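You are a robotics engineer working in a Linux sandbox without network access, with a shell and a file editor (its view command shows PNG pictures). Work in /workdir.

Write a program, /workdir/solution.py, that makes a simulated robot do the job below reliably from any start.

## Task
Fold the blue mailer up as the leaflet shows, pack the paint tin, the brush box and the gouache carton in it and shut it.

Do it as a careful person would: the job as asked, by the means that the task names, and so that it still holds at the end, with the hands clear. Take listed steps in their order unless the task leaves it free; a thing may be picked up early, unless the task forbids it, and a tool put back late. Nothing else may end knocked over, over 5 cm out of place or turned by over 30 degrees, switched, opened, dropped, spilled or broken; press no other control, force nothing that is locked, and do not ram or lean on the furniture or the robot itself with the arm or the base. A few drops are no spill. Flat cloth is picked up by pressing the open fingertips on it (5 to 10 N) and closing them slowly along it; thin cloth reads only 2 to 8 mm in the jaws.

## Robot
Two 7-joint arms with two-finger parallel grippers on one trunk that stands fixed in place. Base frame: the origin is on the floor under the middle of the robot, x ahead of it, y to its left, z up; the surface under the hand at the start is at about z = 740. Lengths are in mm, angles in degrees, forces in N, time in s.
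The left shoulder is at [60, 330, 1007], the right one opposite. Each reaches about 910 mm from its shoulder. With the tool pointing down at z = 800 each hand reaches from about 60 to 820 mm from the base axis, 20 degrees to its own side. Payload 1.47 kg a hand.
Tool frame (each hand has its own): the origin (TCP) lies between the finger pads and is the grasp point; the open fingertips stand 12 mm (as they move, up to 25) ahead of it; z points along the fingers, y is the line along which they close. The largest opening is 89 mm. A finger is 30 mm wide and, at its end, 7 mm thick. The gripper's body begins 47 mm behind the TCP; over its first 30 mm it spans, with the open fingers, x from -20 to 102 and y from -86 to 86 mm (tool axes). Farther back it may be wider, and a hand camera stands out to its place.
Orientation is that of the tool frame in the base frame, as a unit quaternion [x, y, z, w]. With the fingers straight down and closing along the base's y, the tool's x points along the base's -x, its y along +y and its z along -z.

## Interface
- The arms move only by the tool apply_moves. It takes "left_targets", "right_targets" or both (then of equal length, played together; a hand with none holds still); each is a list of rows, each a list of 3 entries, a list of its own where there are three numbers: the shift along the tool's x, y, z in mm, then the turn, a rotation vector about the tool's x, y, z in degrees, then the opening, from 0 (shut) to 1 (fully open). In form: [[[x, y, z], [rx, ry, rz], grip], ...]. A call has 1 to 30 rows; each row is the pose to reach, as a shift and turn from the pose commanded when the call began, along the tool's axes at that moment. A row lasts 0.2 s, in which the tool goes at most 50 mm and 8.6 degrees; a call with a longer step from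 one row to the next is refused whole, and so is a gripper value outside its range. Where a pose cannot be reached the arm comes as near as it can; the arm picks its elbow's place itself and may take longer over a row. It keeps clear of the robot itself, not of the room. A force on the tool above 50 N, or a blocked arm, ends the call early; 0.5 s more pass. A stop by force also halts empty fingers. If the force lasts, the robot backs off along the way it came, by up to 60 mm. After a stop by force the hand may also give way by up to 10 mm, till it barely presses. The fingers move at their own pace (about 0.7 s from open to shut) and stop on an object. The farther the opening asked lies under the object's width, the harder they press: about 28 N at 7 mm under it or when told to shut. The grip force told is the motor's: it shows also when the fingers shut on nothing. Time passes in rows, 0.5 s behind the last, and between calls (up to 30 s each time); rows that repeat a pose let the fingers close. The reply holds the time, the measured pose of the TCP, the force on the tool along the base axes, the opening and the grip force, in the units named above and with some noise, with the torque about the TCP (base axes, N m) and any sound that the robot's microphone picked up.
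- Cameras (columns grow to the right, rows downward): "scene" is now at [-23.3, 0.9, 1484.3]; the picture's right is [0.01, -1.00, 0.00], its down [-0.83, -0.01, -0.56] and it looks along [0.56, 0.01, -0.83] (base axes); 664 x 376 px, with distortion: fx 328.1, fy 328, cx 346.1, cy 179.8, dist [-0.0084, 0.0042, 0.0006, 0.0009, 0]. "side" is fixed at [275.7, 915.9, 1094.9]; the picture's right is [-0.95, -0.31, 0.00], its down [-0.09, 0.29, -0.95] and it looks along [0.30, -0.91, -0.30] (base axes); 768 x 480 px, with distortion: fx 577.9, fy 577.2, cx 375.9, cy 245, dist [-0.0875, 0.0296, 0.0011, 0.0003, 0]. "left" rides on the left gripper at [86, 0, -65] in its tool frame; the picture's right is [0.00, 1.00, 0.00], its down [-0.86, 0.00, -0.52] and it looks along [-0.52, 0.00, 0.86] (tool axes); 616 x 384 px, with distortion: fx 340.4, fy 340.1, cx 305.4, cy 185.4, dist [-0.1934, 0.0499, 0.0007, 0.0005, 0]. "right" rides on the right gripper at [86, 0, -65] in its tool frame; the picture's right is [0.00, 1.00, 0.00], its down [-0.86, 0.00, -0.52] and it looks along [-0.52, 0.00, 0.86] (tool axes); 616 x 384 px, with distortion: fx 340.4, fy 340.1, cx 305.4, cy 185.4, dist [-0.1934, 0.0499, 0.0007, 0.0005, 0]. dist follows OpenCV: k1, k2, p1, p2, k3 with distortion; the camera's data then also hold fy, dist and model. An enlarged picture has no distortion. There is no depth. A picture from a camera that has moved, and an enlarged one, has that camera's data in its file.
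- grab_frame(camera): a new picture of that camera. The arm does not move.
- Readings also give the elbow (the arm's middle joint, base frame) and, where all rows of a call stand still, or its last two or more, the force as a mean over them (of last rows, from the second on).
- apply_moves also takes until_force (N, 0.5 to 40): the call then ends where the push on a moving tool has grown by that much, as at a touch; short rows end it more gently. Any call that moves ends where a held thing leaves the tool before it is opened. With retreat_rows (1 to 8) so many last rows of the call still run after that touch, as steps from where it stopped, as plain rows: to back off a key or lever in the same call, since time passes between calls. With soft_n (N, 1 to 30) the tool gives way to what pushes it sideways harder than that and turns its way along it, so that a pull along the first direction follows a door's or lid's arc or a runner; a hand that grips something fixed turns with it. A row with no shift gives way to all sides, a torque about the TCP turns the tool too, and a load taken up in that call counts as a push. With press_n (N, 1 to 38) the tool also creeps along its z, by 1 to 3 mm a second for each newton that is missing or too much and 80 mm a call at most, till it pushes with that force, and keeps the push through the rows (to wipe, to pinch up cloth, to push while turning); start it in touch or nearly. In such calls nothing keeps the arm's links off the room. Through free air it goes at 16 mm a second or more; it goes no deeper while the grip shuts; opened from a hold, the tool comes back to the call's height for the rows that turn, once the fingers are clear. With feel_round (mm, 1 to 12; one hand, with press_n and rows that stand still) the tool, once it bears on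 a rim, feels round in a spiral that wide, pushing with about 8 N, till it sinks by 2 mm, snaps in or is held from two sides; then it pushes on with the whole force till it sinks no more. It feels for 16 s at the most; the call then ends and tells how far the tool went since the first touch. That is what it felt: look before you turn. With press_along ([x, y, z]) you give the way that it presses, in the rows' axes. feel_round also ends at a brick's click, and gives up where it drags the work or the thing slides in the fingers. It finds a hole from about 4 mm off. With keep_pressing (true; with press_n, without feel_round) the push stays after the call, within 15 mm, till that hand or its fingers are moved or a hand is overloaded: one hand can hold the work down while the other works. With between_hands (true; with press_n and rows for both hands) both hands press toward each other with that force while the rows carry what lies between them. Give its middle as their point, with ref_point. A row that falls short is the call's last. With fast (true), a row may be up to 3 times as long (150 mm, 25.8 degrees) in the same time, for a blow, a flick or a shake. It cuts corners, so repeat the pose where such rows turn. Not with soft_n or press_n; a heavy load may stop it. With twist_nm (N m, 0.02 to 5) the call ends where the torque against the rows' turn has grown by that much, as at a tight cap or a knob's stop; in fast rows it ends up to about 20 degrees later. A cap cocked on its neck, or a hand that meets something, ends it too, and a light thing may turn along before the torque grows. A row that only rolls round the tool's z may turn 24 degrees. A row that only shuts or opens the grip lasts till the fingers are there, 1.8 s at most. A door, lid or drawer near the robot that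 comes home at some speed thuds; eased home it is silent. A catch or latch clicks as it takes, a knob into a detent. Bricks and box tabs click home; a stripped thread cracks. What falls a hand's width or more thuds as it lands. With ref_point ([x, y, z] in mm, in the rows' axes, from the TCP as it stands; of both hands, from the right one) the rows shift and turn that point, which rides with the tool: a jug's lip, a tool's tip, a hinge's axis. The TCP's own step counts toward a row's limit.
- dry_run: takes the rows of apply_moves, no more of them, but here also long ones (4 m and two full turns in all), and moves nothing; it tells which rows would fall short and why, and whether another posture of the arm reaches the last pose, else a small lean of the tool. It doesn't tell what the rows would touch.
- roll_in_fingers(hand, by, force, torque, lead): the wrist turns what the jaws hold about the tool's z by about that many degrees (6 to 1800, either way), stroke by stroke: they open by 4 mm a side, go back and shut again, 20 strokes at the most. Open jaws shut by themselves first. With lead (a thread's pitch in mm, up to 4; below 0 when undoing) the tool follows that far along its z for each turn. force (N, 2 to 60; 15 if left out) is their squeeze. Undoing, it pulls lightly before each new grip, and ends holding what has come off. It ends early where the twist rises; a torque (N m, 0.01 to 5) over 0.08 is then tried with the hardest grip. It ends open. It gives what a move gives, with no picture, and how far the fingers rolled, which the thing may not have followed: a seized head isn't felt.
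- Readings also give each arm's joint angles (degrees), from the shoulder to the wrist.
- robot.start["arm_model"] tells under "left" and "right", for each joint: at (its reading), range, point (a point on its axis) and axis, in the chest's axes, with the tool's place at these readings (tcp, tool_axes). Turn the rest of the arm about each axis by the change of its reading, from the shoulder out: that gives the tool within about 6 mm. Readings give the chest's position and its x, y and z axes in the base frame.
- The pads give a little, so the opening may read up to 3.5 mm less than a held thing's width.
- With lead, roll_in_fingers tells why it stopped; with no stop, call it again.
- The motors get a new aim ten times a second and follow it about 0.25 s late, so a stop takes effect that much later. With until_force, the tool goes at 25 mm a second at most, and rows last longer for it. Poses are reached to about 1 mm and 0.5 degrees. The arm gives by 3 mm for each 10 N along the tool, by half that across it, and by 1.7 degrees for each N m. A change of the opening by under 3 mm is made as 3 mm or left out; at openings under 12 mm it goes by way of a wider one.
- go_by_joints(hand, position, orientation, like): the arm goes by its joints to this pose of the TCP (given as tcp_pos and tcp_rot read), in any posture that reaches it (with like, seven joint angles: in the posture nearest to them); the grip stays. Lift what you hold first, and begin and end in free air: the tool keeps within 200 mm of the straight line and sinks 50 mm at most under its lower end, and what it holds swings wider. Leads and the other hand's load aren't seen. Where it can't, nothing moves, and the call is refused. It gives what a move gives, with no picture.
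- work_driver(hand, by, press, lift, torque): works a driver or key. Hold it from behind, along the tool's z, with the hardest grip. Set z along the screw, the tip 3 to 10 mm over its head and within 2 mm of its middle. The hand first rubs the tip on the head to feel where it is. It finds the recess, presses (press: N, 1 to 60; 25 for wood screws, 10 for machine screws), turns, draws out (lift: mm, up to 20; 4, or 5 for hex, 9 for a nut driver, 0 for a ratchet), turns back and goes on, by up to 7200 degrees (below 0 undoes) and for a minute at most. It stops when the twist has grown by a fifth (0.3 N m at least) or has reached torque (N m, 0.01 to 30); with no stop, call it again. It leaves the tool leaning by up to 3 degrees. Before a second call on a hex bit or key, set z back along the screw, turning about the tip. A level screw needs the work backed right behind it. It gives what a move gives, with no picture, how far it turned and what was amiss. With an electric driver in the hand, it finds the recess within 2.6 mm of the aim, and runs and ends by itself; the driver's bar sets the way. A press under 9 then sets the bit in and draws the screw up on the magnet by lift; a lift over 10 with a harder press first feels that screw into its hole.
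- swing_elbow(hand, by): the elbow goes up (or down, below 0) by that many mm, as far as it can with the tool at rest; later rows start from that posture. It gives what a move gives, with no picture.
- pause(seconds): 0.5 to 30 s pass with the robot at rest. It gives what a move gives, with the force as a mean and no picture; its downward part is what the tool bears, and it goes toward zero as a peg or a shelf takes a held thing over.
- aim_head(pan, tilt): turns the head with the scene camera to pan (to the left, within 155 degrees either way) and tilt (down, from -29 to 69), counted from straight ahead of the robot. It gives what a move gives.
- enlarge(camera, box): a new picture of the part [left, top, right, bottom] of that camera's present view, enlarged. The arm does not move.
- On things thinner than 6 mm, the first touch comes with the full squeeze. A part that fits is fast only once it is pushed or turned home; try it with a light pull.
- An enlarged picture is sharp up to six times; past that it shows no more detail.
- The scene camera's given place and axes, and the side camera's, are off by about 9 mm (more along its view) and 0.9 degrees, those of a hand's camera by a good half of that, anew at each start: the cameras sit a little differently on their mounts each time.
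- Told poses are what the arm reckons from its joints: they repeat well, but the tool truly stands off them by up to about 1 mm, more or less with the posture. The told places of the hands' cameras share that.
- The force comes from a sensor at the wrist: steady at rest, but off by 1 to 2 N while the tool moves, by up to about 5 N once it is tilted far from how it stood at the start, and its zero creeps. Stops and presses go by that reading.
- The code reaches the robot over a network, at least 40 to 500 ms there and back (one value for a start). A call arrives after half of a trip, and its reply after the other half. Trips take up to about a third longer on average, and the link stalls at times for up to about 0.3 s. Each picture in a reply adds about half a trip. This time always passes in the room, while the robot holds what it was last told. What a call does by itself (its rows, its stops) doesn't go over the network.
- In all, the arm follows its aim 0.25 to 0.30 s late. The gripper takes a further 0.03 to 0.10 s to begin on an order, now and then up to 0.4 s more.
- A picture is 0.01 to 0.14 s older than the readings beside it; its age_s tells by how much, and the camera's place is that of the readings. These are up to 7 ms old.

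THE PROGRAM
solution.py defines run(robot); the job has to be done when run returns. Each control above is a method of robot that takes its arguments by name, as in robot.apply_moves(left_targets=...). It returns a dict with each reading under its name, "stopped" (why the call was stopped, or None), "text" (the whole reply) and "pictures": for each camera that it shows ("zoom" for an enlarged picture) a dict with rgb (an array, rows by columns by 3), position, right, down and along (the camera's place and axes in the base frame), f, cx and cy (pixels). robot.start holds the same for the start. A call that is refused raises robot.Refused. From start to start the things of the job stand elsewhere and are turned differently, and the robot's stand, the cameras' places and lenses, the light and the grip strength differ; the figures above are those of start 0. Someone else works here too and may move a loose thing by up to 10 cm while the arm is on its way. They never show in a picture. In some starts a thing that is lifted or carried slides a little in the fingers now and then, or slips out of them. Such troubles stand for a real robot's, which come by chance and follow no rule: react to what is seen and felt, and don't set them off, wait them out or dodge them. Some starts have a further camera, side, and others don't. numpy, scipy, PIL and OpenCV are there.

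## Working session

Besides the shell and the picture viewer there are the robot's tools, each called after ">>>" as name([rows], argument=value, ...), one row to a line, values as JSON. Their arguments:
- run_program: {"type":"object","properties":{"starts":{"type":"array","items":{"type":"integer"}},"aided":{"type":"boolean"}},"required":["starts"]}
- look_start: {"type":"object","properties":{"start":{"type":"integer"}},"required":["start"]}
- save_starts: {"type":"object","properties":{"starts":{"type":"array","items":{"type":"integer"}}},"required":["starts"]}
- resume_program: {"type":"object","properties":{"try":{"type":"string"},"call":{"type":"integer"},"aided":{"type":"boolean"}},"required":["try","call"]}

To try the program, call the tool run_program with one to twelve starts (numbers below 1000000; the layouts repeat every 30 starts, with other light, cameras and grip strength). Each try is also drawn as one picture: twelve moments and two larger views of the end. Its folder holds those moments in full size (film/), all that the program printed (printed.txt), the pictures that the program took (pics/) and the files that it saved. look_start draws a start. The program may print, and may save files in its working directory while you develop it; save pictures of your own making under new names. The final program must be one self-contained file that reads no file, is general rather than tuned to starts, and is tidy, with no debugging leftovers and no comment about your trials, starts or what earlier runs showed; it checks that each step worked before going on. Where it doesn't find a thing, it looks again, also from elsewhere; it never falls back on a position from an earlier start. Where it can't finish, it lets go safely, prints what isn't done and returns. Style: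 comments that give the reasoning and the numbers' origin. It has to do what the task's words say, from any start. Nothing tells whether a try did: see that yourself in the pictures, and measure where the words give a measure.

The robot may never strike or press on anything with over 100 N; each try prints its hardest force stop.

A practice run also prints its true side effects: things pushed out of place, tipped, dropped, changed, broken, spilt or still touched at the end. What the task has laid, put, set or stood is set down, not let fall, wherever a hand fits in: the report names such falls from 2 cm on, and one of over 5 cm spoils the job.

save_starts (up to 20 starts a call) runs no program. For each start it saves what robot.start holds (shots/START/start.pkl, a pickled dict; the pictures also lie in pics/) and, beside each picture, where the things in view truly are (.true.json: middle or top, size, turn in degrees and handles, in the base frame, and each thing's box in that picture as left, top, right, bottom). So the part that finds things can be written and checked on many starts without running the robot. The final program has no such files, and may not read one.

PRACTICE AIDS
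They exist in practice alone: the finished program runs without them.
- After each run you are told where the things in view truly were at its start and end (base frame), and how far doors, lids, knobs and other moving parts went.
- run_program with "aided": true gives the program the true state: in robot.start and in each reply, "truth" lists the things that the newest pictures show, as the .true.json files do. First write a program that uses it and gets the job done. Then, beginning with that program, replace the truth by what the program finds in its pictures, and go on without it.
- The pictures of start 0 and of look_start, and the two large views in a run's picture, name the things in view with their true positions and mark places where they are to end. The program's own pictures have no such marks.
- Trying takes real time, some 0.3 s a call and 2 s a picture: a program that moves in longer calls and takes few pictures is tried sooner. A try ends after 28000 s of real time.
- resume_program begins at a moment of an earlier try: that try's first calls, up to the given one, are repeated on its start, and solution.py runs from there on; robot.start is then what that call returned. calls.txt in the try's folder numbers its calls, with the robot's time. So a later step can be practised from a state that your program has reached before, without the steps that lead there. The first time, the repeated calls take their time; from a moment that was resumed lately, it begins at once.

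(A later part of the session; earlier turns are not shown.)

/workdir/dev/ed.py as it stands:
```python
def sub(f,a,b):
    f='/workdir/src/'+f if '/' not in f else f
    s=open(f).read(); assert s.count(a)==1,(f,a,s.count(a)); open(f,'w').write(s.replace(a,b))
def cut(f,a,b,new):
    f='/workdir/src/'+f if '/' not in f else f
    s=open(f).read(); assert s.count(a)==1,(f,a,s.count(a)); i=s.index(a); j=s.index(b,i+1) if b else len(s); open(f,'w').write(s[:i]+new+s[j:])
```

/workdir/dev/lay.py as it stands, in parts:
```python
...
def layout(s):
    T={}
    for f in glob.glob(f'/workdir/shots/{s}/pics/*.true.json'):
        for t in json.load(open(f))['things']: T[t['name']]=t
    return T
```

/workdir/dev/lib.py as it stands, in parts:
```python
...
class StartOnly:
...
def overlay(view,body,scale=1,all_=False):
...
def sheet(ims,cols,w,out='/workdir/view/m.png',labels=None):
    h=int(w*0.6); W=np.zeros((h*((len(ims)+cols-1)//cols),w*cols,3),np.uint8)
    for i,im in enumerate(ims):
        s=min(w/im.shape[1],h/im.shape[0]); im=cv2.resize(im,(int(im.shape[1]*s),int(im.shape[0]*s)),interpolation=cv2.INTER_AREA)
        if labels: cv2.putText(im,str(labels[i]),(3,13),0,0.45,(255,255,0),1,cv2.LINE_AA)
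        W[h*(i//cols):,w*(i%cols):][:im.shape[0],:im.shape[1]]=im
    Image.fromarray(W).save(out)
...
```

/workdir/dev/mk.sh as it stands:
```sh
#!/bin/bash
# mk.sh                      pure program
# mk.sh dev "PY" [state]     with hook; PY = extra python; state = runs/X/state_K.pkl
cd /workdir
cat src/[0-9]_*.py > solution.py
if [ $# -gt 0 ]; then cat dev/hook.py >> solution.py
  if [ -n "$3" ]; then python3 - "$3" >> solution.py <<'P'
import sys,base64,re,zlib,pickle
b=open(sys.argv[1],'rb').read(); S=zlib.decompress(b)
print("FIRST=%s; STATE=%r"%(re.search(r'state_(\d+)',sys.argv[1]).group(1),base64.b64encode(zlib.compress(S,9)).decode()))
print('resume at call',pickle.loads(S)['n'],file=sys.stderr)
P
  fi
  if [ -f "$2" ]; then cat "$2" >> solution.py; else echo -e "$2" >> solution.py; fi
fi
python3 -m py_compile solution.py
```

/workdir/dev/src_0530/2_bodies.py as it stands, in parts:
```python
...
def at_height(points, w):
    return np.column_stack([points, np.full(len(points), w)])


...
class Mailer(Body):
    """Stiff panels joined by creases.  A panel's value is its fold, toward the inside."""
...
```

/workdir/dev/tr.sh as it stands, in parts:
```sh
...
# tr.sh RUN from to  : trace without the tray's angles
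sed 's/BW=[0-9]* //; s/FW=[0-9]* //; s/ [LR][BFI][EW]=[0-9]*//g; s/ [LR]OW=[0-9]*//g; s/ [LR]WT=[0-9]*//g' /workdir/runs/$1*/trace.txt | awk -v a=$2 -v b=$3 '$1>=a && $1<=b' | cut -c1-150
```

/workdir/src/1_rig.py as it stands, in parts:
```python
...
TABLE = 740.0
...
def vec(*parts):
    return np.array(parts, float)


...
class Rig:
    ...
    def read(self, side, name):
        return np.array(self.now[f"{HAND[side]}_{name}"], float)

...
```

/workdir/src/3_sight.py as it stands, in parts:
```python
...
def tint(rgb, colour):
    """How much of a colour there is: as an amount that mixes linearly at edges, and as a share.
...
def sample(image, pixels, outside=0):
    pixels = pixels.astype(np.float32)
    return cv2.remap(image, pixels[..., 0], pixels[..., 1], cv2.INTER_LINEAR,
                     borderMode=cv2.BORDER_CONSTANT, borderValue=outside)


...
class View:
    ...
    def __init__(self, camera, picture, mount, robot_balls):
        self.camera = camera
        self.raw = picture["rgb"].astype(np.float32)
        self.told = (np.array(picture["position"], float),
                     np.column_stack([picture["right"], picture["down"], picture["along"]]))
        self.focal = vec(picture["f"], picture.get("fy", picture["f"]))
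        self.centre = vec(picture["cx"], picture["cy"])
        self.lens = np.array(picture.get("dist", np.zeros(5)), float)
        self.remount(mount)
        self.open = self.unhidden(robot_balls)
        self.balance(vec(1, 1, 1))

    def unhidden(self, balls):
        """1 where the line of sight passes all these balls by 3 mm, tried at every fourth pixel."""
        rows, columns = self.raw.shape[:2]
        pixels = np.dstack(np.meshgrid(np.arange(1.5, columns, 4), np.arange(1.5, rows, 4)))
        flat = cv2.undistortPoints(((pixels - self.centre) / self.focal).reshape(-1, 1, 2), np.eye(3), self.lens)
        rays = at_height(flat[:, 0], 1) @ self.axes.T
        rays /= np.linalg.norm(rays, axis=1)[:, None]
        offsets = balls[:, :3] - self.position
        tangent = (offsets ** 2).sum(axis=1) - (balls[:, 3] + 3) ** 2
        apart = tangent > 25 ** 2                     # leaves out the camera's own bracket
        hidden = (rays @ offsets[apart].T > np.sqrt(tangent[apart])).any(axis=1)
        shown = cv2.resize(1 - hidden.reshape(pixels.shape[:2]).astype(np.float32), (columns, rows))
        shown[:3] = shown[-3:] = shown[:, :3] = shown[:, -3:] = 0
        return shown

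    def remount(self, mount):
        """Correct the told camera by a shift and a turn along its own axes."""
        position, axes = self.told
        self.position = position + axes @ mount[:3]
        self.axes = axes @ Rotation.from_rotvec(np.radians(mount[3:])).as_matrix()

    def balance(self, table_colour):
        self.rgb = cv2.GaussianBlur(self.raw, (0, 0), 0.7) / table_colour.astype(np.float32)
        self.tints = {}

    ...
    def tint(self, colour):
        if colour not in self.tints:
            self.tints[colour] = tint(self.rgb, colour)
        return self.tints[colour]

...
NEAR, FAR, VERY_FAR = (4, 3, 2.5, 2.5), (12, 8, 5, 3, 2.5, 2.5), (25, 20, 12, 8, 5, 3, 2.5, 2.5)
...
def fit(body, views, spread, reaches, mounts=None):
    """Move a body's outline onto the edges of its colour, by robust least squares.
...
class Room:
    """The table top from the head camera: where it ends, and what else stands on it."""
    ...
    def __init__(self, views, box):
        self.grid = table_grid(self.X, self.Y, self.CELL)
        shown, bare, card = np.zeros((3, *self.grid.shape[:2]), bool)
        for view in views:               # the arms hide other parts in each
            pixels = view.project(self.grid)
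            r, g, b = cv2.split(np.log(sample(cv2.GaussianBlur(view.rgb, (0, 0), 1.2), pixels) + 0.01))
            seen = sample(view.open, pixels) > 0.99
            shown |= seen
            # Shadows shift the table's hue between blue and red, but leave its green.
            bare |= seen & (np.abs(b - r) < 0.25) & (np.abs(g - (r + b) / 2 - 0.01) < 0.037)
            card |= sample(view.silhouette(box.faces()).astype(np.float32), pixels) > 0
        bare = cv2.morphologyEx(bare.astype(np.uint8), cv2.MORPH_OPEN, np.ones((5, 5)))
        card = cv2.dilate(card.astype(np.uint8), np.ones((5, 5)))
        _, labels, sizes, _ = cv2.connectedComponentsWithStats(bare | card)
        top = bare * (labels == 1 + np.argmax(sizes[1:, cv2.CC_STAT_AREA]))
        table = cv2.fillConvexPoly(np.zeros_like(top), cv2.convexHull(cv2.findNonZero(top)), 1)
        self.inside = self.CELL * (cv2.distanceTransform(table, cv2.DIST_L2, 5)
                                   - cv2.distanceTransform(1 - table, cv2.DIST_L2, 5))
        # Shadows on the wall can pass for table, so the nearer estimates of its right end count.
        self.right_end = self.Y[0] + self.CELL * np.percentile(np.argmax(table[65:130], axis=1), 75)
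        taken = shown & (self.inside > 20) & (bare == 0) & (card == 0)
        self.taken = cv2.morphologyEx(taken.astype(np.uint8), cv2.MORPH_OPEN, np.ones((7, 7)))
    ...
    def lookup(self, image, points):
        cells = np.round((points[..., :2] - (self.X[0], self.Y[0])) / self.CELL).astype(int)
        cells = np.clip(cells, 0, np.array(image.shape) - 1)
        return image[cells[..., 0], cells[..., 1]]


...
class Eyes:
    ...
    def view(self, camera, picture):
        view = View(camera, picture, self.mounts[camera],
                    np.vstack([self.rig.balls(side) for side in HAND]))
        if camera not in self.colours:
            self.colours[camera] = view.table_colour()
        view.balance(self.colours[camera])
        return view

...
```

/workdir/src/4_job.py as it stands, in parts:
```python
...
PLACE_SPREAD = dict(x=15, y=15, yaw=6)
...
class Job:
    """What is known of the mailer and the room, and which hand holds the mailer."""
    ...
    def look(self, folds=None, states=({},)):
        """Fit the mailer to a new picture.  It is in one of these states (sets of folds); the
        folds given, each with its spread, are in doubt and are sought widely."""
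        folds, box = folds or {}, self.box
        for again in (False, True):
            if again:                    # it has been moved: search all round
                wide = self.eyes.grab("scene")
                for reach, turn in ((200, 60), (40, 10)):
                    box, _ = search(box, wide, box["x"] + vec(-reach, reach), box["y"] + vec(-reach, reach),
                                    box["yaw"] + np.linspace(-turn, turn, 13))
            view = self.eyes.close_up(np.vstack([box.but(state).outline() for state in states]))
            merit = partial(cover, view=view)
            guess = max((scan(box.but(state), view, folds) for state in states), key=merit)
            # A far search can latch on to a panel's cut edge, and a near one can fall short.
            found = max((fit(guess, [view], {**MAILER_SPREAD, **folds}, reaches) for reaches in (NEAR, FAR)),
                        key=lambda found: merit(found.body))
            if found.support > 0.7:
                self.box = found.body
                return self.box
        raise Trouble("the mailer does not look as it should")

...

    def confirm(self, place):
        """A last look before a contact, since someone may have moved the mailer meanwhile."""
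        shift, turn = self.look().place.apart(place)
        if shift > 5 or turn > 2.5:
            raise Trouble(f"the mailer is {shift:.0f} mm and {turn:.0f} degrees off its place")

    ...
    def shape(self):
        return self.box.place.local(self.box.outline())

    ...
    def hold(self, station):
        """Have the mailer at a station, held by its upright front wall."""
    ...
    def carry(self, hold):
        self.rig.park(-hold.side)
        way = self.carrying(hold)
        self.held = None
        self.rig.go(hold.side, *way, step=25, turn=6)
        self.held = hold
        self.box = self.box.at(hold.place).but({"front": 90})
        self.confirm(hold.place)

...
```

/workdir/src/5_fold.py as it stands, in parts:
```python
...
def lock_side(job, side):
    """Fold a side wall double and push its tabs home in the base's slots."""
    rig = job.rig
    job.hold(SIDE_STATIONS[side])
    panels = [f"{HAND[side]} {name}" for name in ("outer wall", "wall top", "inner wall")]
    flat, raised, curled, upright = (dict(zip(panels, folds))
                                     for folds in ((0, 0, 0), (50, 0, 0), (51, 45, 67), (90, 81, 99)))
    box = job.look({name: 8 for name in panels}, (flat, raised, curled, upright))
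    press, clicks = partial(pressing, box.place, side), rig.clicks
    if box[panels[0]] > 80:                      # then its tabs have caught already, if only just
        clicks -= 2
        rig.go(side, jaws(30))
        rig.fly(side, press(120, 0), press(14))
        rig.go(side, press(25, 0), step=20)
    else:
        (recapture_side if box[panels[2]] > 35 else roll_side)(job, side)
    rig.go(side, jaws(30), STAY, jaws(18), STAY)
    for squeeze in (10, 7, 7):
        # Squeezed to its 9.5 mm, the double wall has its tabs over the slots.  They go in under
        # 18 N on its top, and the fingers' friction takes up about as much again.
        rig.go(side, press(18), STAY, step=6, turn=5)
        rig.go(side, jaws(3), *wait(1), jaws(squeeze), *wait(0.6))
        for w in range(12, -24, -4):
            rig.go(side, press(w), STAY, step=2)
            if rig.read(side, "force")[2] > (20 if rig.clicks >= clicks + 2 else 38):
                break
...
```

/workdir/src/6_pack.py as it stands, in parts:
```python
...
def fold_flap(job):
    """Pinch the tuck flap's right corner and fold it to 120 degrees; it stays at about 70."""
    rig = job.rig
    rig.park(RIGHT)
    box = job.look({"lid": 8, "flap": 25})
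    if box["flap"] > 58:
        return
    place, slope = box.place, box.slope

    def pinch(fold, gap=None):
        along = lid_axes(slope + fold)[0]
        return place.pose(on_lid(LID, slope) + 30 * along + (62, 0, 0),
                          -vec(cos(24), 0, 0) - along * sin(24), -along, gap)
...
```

View /workdir/view/m.png

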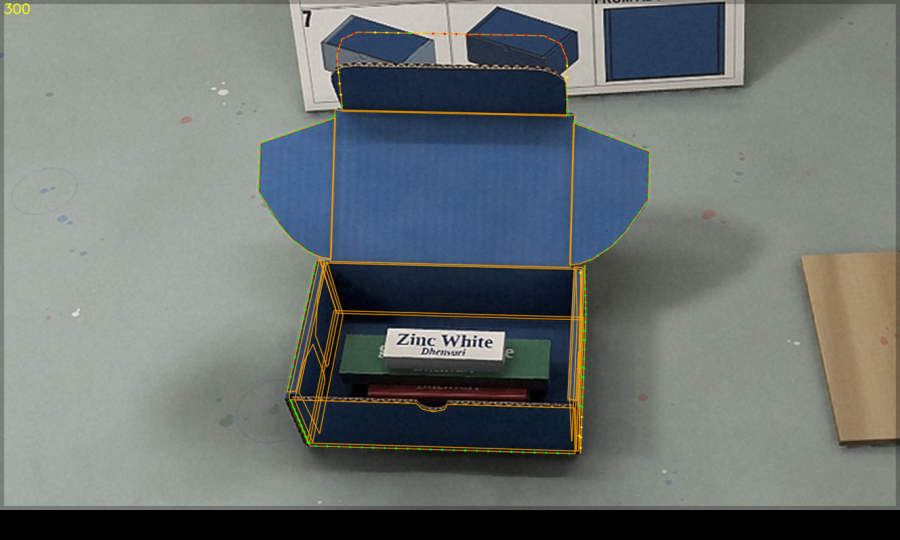

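```bash
cd /workdir; awk '$1>=122 && $1<=158' runs/075_start1/trace.txt | sed 's/BW=[0-9]* //; s/FW=[0-9]* //; s/ L[BF]E=[0-9]*//g' | cut -c1-170; echo; awk '$1>=176 && $1<=190' runs/075_start1/trace.txt | sed 's/BW=[0-9]* //; s/FW=[0-9]* //; s/ R[A-Z][A-Z]=[0-9]*//g' | cut -c1-170
```

```text
123 apply 337s |l -66,-66,48 F0,-0,0 g3 | RFE=86 RIW=70 lid=-16 @1,-4,3 -0 t1
124 go_by 340s |l -66,-66,48 F0,0,0 g3 |r 191,-15,120 F-1,1,1 g72 | RFE=85 RIW=70 ROW=50 RWT=40 @1,-4,3 -0 t1
125 apply 347s |l -66,-66,48 F-1,-0,1 g3 |r 84,-15,60 F1,0,-1 g47 | RBE=89 RFE=89 RIW=69 ROW=87 RWT=39 @0,-3,4 -0 t1
126 apply 350s |l -66,-65,48 F1,0,0 g3 |r 98,-15,25 F-1,0,0 g75 | RBE=89 RFE=89 RIW=98 ROW=88 RWT=44 @0,-3,3 -0 t1
127 apply 352s |l -66,-65,48 F1,-0,1 g3 |r 98,-15,25 F-1,0,-1 g18 | RBE=90 RFE=90 RIW=112 ROW=90 RWT=59 @1,-4,4 -0 t1
128 apply 353s |l -66,-66,48 F1,-1,0 g3 |r 98,-35,19 F-1,1,2 g18 | RBE=90 RFE=90 RIW=110 ROW=90 RWT=63 @1,-4,3 -0 t1
129 apply 356s |l -67,-66,48 F-2,-1,-0 g3 |r 99,-35,18 F3,1,1 g10 | RBE=90 RFE=90 RIW=115 ROW=90 RWT=64 @-0,-4,3 -0 t1
130 apply 358s |l -67,-66,47 F-2,-1,-2 g3 |r 99,-35,15 F4,-0,6 g11 | RBE=90 RFE=90 RIW=114 ROW=90 RWT=64 @-1,-5,3 -0 t1
131 apply 359s |l -67,-66,47 F-3,-0,-3 g3 |r 98,-35,14 F5,-1,10 g11 | RBE=90 RFE=90 RIW=113 ROW=90 RWT=66 @-1,-4,3 -0 t1
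132 apply 360s |l -67,-66,47 F-3,0,-4 g3 |r 97,-35,13 F8,-1,16 g11 | RBE=90 RFE=90 RIW=110 ROW=90 RWT=69 @-1,-4,3 -0 t1
133 apply 361s |l -68,-66,47 F-2,-0,-0 g3 |r 97,-35,14 F3,0,3 g10 | RBE=90 RFE=90 RIW=110 ROW=90 RWT=69 @-2,-4,3 -0 t1
134 apply 364s |l -68,-66,47 F-3,0,-1 g3 |r 96,-35,13 F10,-2,22 g11 | RBE=90 RFE=90 RIW=110 ROW=90 RWT=69 @-2,-4,3 -0 t1
135 apply 365s |l -69,-66,47 F-3,0,-1 g3 |r 96,-35,13 F14,-2,29 g12 | RBE=90 RFE=90 RIW=110 ROW=90 RWT=69 @-2,-4,3 -0 t1
136 apply 366s |l -69,-66,47 F-6,1,-2 g3 |r 95,-35,13 F21,-4,37 g12 | RBE=90 RFE=90 RIW=110 ROW=90 RWT=69 @-4,-4,3 -0 t1
137 apply 367s |l -69,-66,47 F-5,0,-1 g3 |r 94,-35,12 F19,-3,39 g12 | RBE=90 RFE=90 RIW=110 ROW=90 RWT=69 @-4,-4,3 -0 t1
138 apply 369s |l -67,-66,47 F0,0,1 g3 |r 98,-35,14 F-0,-0,2 g11 | RBE=90 RFE=90 RIW=109 ROW=90 RWT=69 @-1,-4,3 -0 t1
139 apply 370s |l -67,-66,47 F1,-0,0 g3 |r 98,-35,15 F0,-1,3 g15 | RBE=90 RFE=90 RIW=108 ROW=90 RWT=68 @-1,-4,3 -0 t1
140 apply 371s |l -67,-65,47 F1,0,0 g3 |r 99,-35,17 F-0,-0,1 g15 | RBE=90 RFE=90 RIW=110 ROW=90 RWT=67 @-1,-4,3 -0 t1
141 apply 374s |l -68,-66,47 F-0,-0,0 g3 |r 99,-35,17 F1,-0,1 g9 | RBE=90 RFE=90 RIW=113 ROW=90 RWT=67 @-1,-4,3 -0 t1
142 apply 376s |l -68,-66,47 F-2,0,-0 g3 |r 98,-35,16 F5,-1,8 g9 | RBE=90 RFE=90 RIW=113 ROW=90 RWT=67 @-3,-3,3 -0 t1
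143 apply 377s |l -69,-66,47 F-3,0,-1 g3 |r 97,-35,16 F10,-2,16 g9 | RBE=90 RFE=90 RIW=113 ROW=90 RWT=67 @-3,-3,3 -0 t1
144 apply 378s |l -69,-66,47 F-3,-0,-1 g3 |r 97,-35,16 F10,-1,21 g9 | RBE=90 RFE=90 RIW=113 ROW=90 RWT=67 @-3,-3,3 -0 t1
145 apply 379s |l -69,-66,47 F-4,-0,-1 g3 |r 97,-35,16 F14,-1,27 g9 | RBE=90 RFE=90 RIW=112 ROW=90 RWT=68 @-3,-3,3 -0 t1
146 apply 381s |l -69,-66,47 F-4,-0,-0 g3 |r 96,-33,12 F13,-1,27 g10 | RBE=90 RFE=90 RIW=102 ROW=90 RWT=78 @-4,-4,3 -0 t1
147 apply 382s |l -69,-66,47 F-2,0,-0 g3 |r 96,-33,12 F3,-1,4 g10 | RBE=90 RFE=90 RIW=100 ROW=90 RWT=80 @-4,-4,3 -0 t1
148 apply 386s |l -70,-65,48 F-1,-1,0 g3 |r 96,-33,11 F2,0,3 g10 | RBE=90 RFE=90 RIW=94 ROW=90 RWT=86 @-5,-4,3 -0 t1
149 apply 388s |l -71,-65,48 F-3,1,-1 g3 |r 95,-33,11 F13,-1,32 g9 | RBE=90 RFE=90 RIW=94 ROW=90 RWT=86 @-5,-3,3 -0 t1
150 apply 390s |l -69,-65,47 F3,-1,1 g3 |r 98,-35,13 F-3,1,-1 g10 | RBE=90 RFE=90 RIW=94 ROW=90 RWT=86 @-2,-5,3 -0 t1
151 apply 391s |l -70,-65,48 F1,0,-0 g3 |r 98,-35,14 F-0,-1,1 g15 | RBE=90 RFE=90 RIW=94 ROW=90 RWT=85 @-5,-3,3 -0 t1
152 apply 393s |l -70,-65,48 F0,-0,-0 g3 |r 98,-34,24 F0,0,0 g27 | RBE=90 RFE=90 RIW=94 ROW=90 RWT=85 @-5,-3,3 -0 t1
153 apply 395s |l -70,-65,48 F-0,-0,-0 g3 |r 148,-54,135 F0,0,0 g27 | RFE=90 RIW=94 ROW=90 RWT=85 @-5,-3,3 -0 t1
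154 go_by 397s |l -70,-65,48 F0,0,0 g3 | RFE=90 RIW=94 lid=-16 @-4,-3,3 -0 t1
156 apply 402s |l 17,-81,46 F1,0,1 g3 | RFE=90 RIW=95 RWT=85 lid=-16 @82,-18,2 0
158 apply 403s |l -66,-64,45 F-1,-1,5 g3 | RFE=90 RIW=95 lid=-16 @1,-2,1 0

176 apply 440s |l -108,-15,125 F-1,-0,0 g0 |r 69,-64,48 F1,0,-1 g3 | LBE=89 LFE=89 LIW=6 LOW=84 LWT=7 @1,-2,3 0 t2
177 apply 443s |l -96,-14,69 F1,0,2 g76 |r 68,-64,48 F-0,0,-2 g3 | LBE=90 LFE=90 LIW=11 LOW=90 LWT=79 @-0,-3,3 0 t1
178 apply 445s |l -99,-15,26 F1,-0,2 g76 |r 68,-64,47 F-1,1,-2 g3 | LBE=89 LFE=90 LIW=41 LOW=89 LWT=98 @1,-2,3 0 t1
179 apply 447s |l -96,-16,25 F6,-1,2 g23 |r 66,-64,48 F-6,1,-3 g3 | LBE=90 LFE=90 LIW=76 LOW=89 LWT=89 @-3,-4,4 0 t2
180 apply 449s |l -98,-28,24 F5,5,10 g20 |r 67,-68,47 F-5,-2,-5 g3 | LBE=90 LFE=90 LIW=89 LOW=89 LWT=80 @-3,-9,2 2 t1
181 apply 452s |l -100,-35,18 F0,0,-0 g10 |r 68,-64,48 F-0,0,-1 g3 | LBE=90 LFE=90 LIW=101 LOW=90 LWT=79 @0,-4,4 0
182 apply 453s |l -99,-34,13 F1,0,3 g10 |r 69,-64,47 F-1,-0,-3 g3 | LBE=90 LFE=90 LIW=99 LOW=90 LWT=82 @1,-3,3 0 t1
183 apply 454s |l -99,-33,12 F2,-3,10 g10 |r 69,-64,47 F-3,0,-4 g3 | LBE=90 LFE=90 LIW=99 LOW=90 LWT=82 @1,-2,3 0 t1
184 apply 456s |l -99,-33,11 F3,-5,18 g10 |r 69,-64,47 F-3,1,-4 g3 | LBE=90 LFE=90 LIW=94 LOW=90 LWT=87 @1,-2,3 0 t1
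185 apply 457s |l -99,-31,10 F4,-9,25 g10 |r 69,-64,47 F-4,1,-5 g3 | LBE=90 LFE=90 LIW=89 LOW=90 LWT=91 @1,-2,3 0 t1
186 apply 458s |l -100,-35,14 F-1,1,-1 g10 |r 68,-65,49 F1,-1,-0 g3 | LBE=90 LFE=90 LIW=89 LOW=90 LWT=91 @0,-4,4 0 t1
187 apply 459s |l -99,-34,14 F-0,-0,-0 g15 |r 68,-64,48 F-0,0,-1 g3 | LBE=90 LFE=90 LIW=89 LOW=90 LWT=90 @-0,-3,4 0 t1
188 apply 461s |l -100,-35,25 F0,-0,-0 g27 |r 68,-64,48 F-0,0,-1 g3 | LBE=90 LFE=90 LIW=89 LOW=90 LWT=90 @-0,-3,4 0 t1
189 apply 463s |l -149,-55,135 F0,0,0 g27 |r 68,-64,48 F-0,0,-1 g3 | LFE=90 LIW=89 LOW=90 LWT=90 @-0,-3,4 0 t1
190 go_by 469s |r 68,-64,48 F0,0,-1 g3 | LFE=90 LIW=89 LWT=90 lid=-16 @-0,-3,4 0 t1
```

```bash
cd /workdir; export OMP_NUM_THREADS=1; cp -r src dev/src_0600; cat > /tmp/e.py <<'E'
exec(open('/workdir/dev/ed.py').read())
cut('3_sight.py','        self.open = self.unhidden(robot_balls)','    def remount(self, mount):','''        rows, columns = self.raw.shape[:2]
        pixels = np.dstack(np.meshgrid(np.arange(1.5, columns, 4), np.arange(1.5, rows, 4)))
        flat = cv2.undistortPoints(((pixels - self.centre) / self.focal).reshape(-1, 1, 2), np.eye(3), self.lens)
        rays = at_height(flat[:, 0], 1).reshape(*pixels.shape[:2], 3) @ self.axes.T
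        self.rays = rays / np.linalg.norm(rays, axis=2)[..., None]       # those of every fourth pixel
        self.open = np.pad(np.ones((rows - 6, columns - 6), np.float32), 3)       # 0 where unseen
        offsets = robot_balls[:, :3] - self.position
        tangent = (offsets ** 2).sum(axis=1) - (robot_balls[:, 3] + 3) ** 2
        apart = tangent > 25 ** 2                     # leaves out the camera's own bracket
        self.ignore((self.rays @ offsets[apart].T > np.sqrt(tangent[apart])).any(axis=2))
        self.balance(vec(1, 1, 1))

    def ignore(self, rays):
        """Mark the parts of the picture that these rays pass as unseen."""
        self.open = self.open * cv2.resize(1 - rays.astype(np.float32), self.open.shape[::-1])

    def on_table(self):
        """Where the rays meet the plane of the table."""
        return self.position + self.rays * (TABLE - self.position[2]) / np.minimum(self.rays[..., 2:], -0.1)

''')
sub('3_sight.py','shown, bare, card = np.zeros((3, *self.grid.shape[:2]), bool)','shown, bare, blue, card = np.zeros((4, *self.grid.shape[:2]), bool)')
sub('3_sight.py','''            card |= sample(view.silhouette''','''            blue |= seen & (sample(view.tint("blue")[1], pixels) > 0.3)
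            card |= sample(view.silhouette''')
sub('3_sight.py','''        _, labels, sizes, _ = cv2''','''        # The leaflet has pictures of the mailer, which must not be taken for its parts.
        blue = cv2.morphologyEx(blue * (1 - (bare | card)), cv2.MORPH_OPEN, np.ones((2, 2)))
        self.blue = cv2.dilate(blue, np.ones((5, 5)))
        _, labels, sizes, _ = cv2''')
sub('4_job.py','''            merit = partial(cover, view=view)''','''            view.ignore(self.room.lookup(self.room.blue, view.on_table()))
            merit = partial(cover, view=view)''')
sub('4_job.py','''    def confirm(self, place):''','''    def confirm(self, place, slack=5):''')
sub('4_job.py','if shift > 5 or turn > 2.5:','if shift > slack or turn > slack / 2:')
sub('4_job.py','        self.confirm(hold.place)','        self.confirm(hold.place, 12)             # it may have shifted a little in the fingers')
sub('5_fold.py','(51, 45, 67), (90, 81, 99)','(51, 45, 67), (90, 87, 93)')
sub('5_fold.py','for squeeze in (10, 7, 7):','for squeeze in (8, 6, 9):')
sub('6_pack.py','box = job.look({"lid": 8, "flap": 25})','box = job.look({"lid": 8, "flap": 12}, ({"flap": 0}, {"flap": 60}))')
E
python3 /tmp/e.py
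cat > dev/t21.py <<'E'
exec(open('/workdir/dev/lib.py').read())
ims=[]
for n in (1,2,3,4,5,6):
    r=StartOnly(n); job=Job(r); m=layout(n)['blue mailer']; box=Mailer(*m['centre'][:2],m['yaw']); v=job.eyes.view('scene',r.start['pictures']['scene']); box=fit(box,[v],PLACE_SPREAD,VERY_FAR).body
    room=Room([v],box); v.ignore(room.lookup(room.blue,v.on_table())); im=overlay(v,box,2); o=cv2.resize(v.open,None,fx=2,fy=2); im[o<0.5]=im[o<0.5]*0.5+(100,0,0); ims.append(im[:500,300:1100])
sheet(ims,3,560)
E
python3 dev/t21.py
```

```text
(no output)
```

View /workdir/view/m.png

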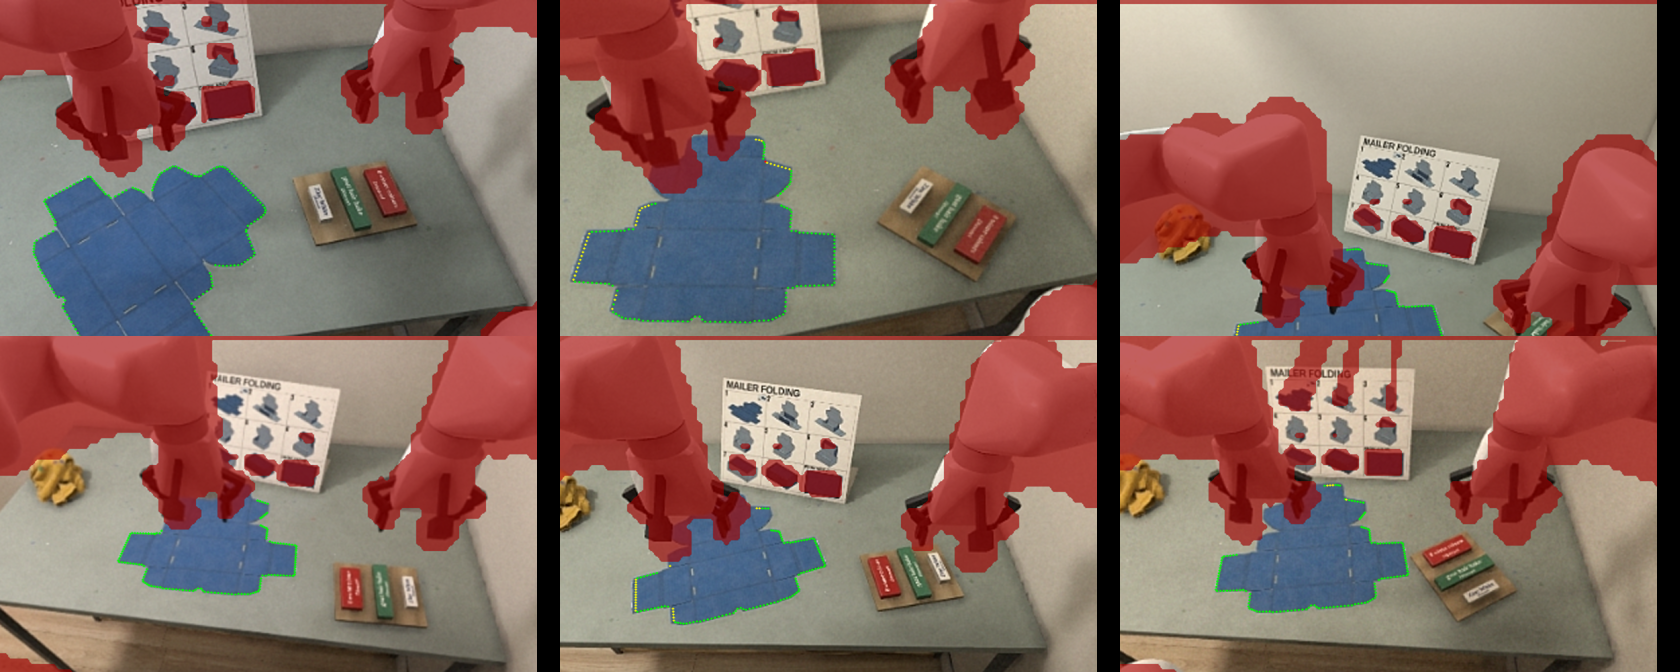

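```bash
cd /workdir; export OMP_NUM_THREADS=1; dev/mk.sh dev "VERB=0; TRIES=3"
```

```text
(no output)
```

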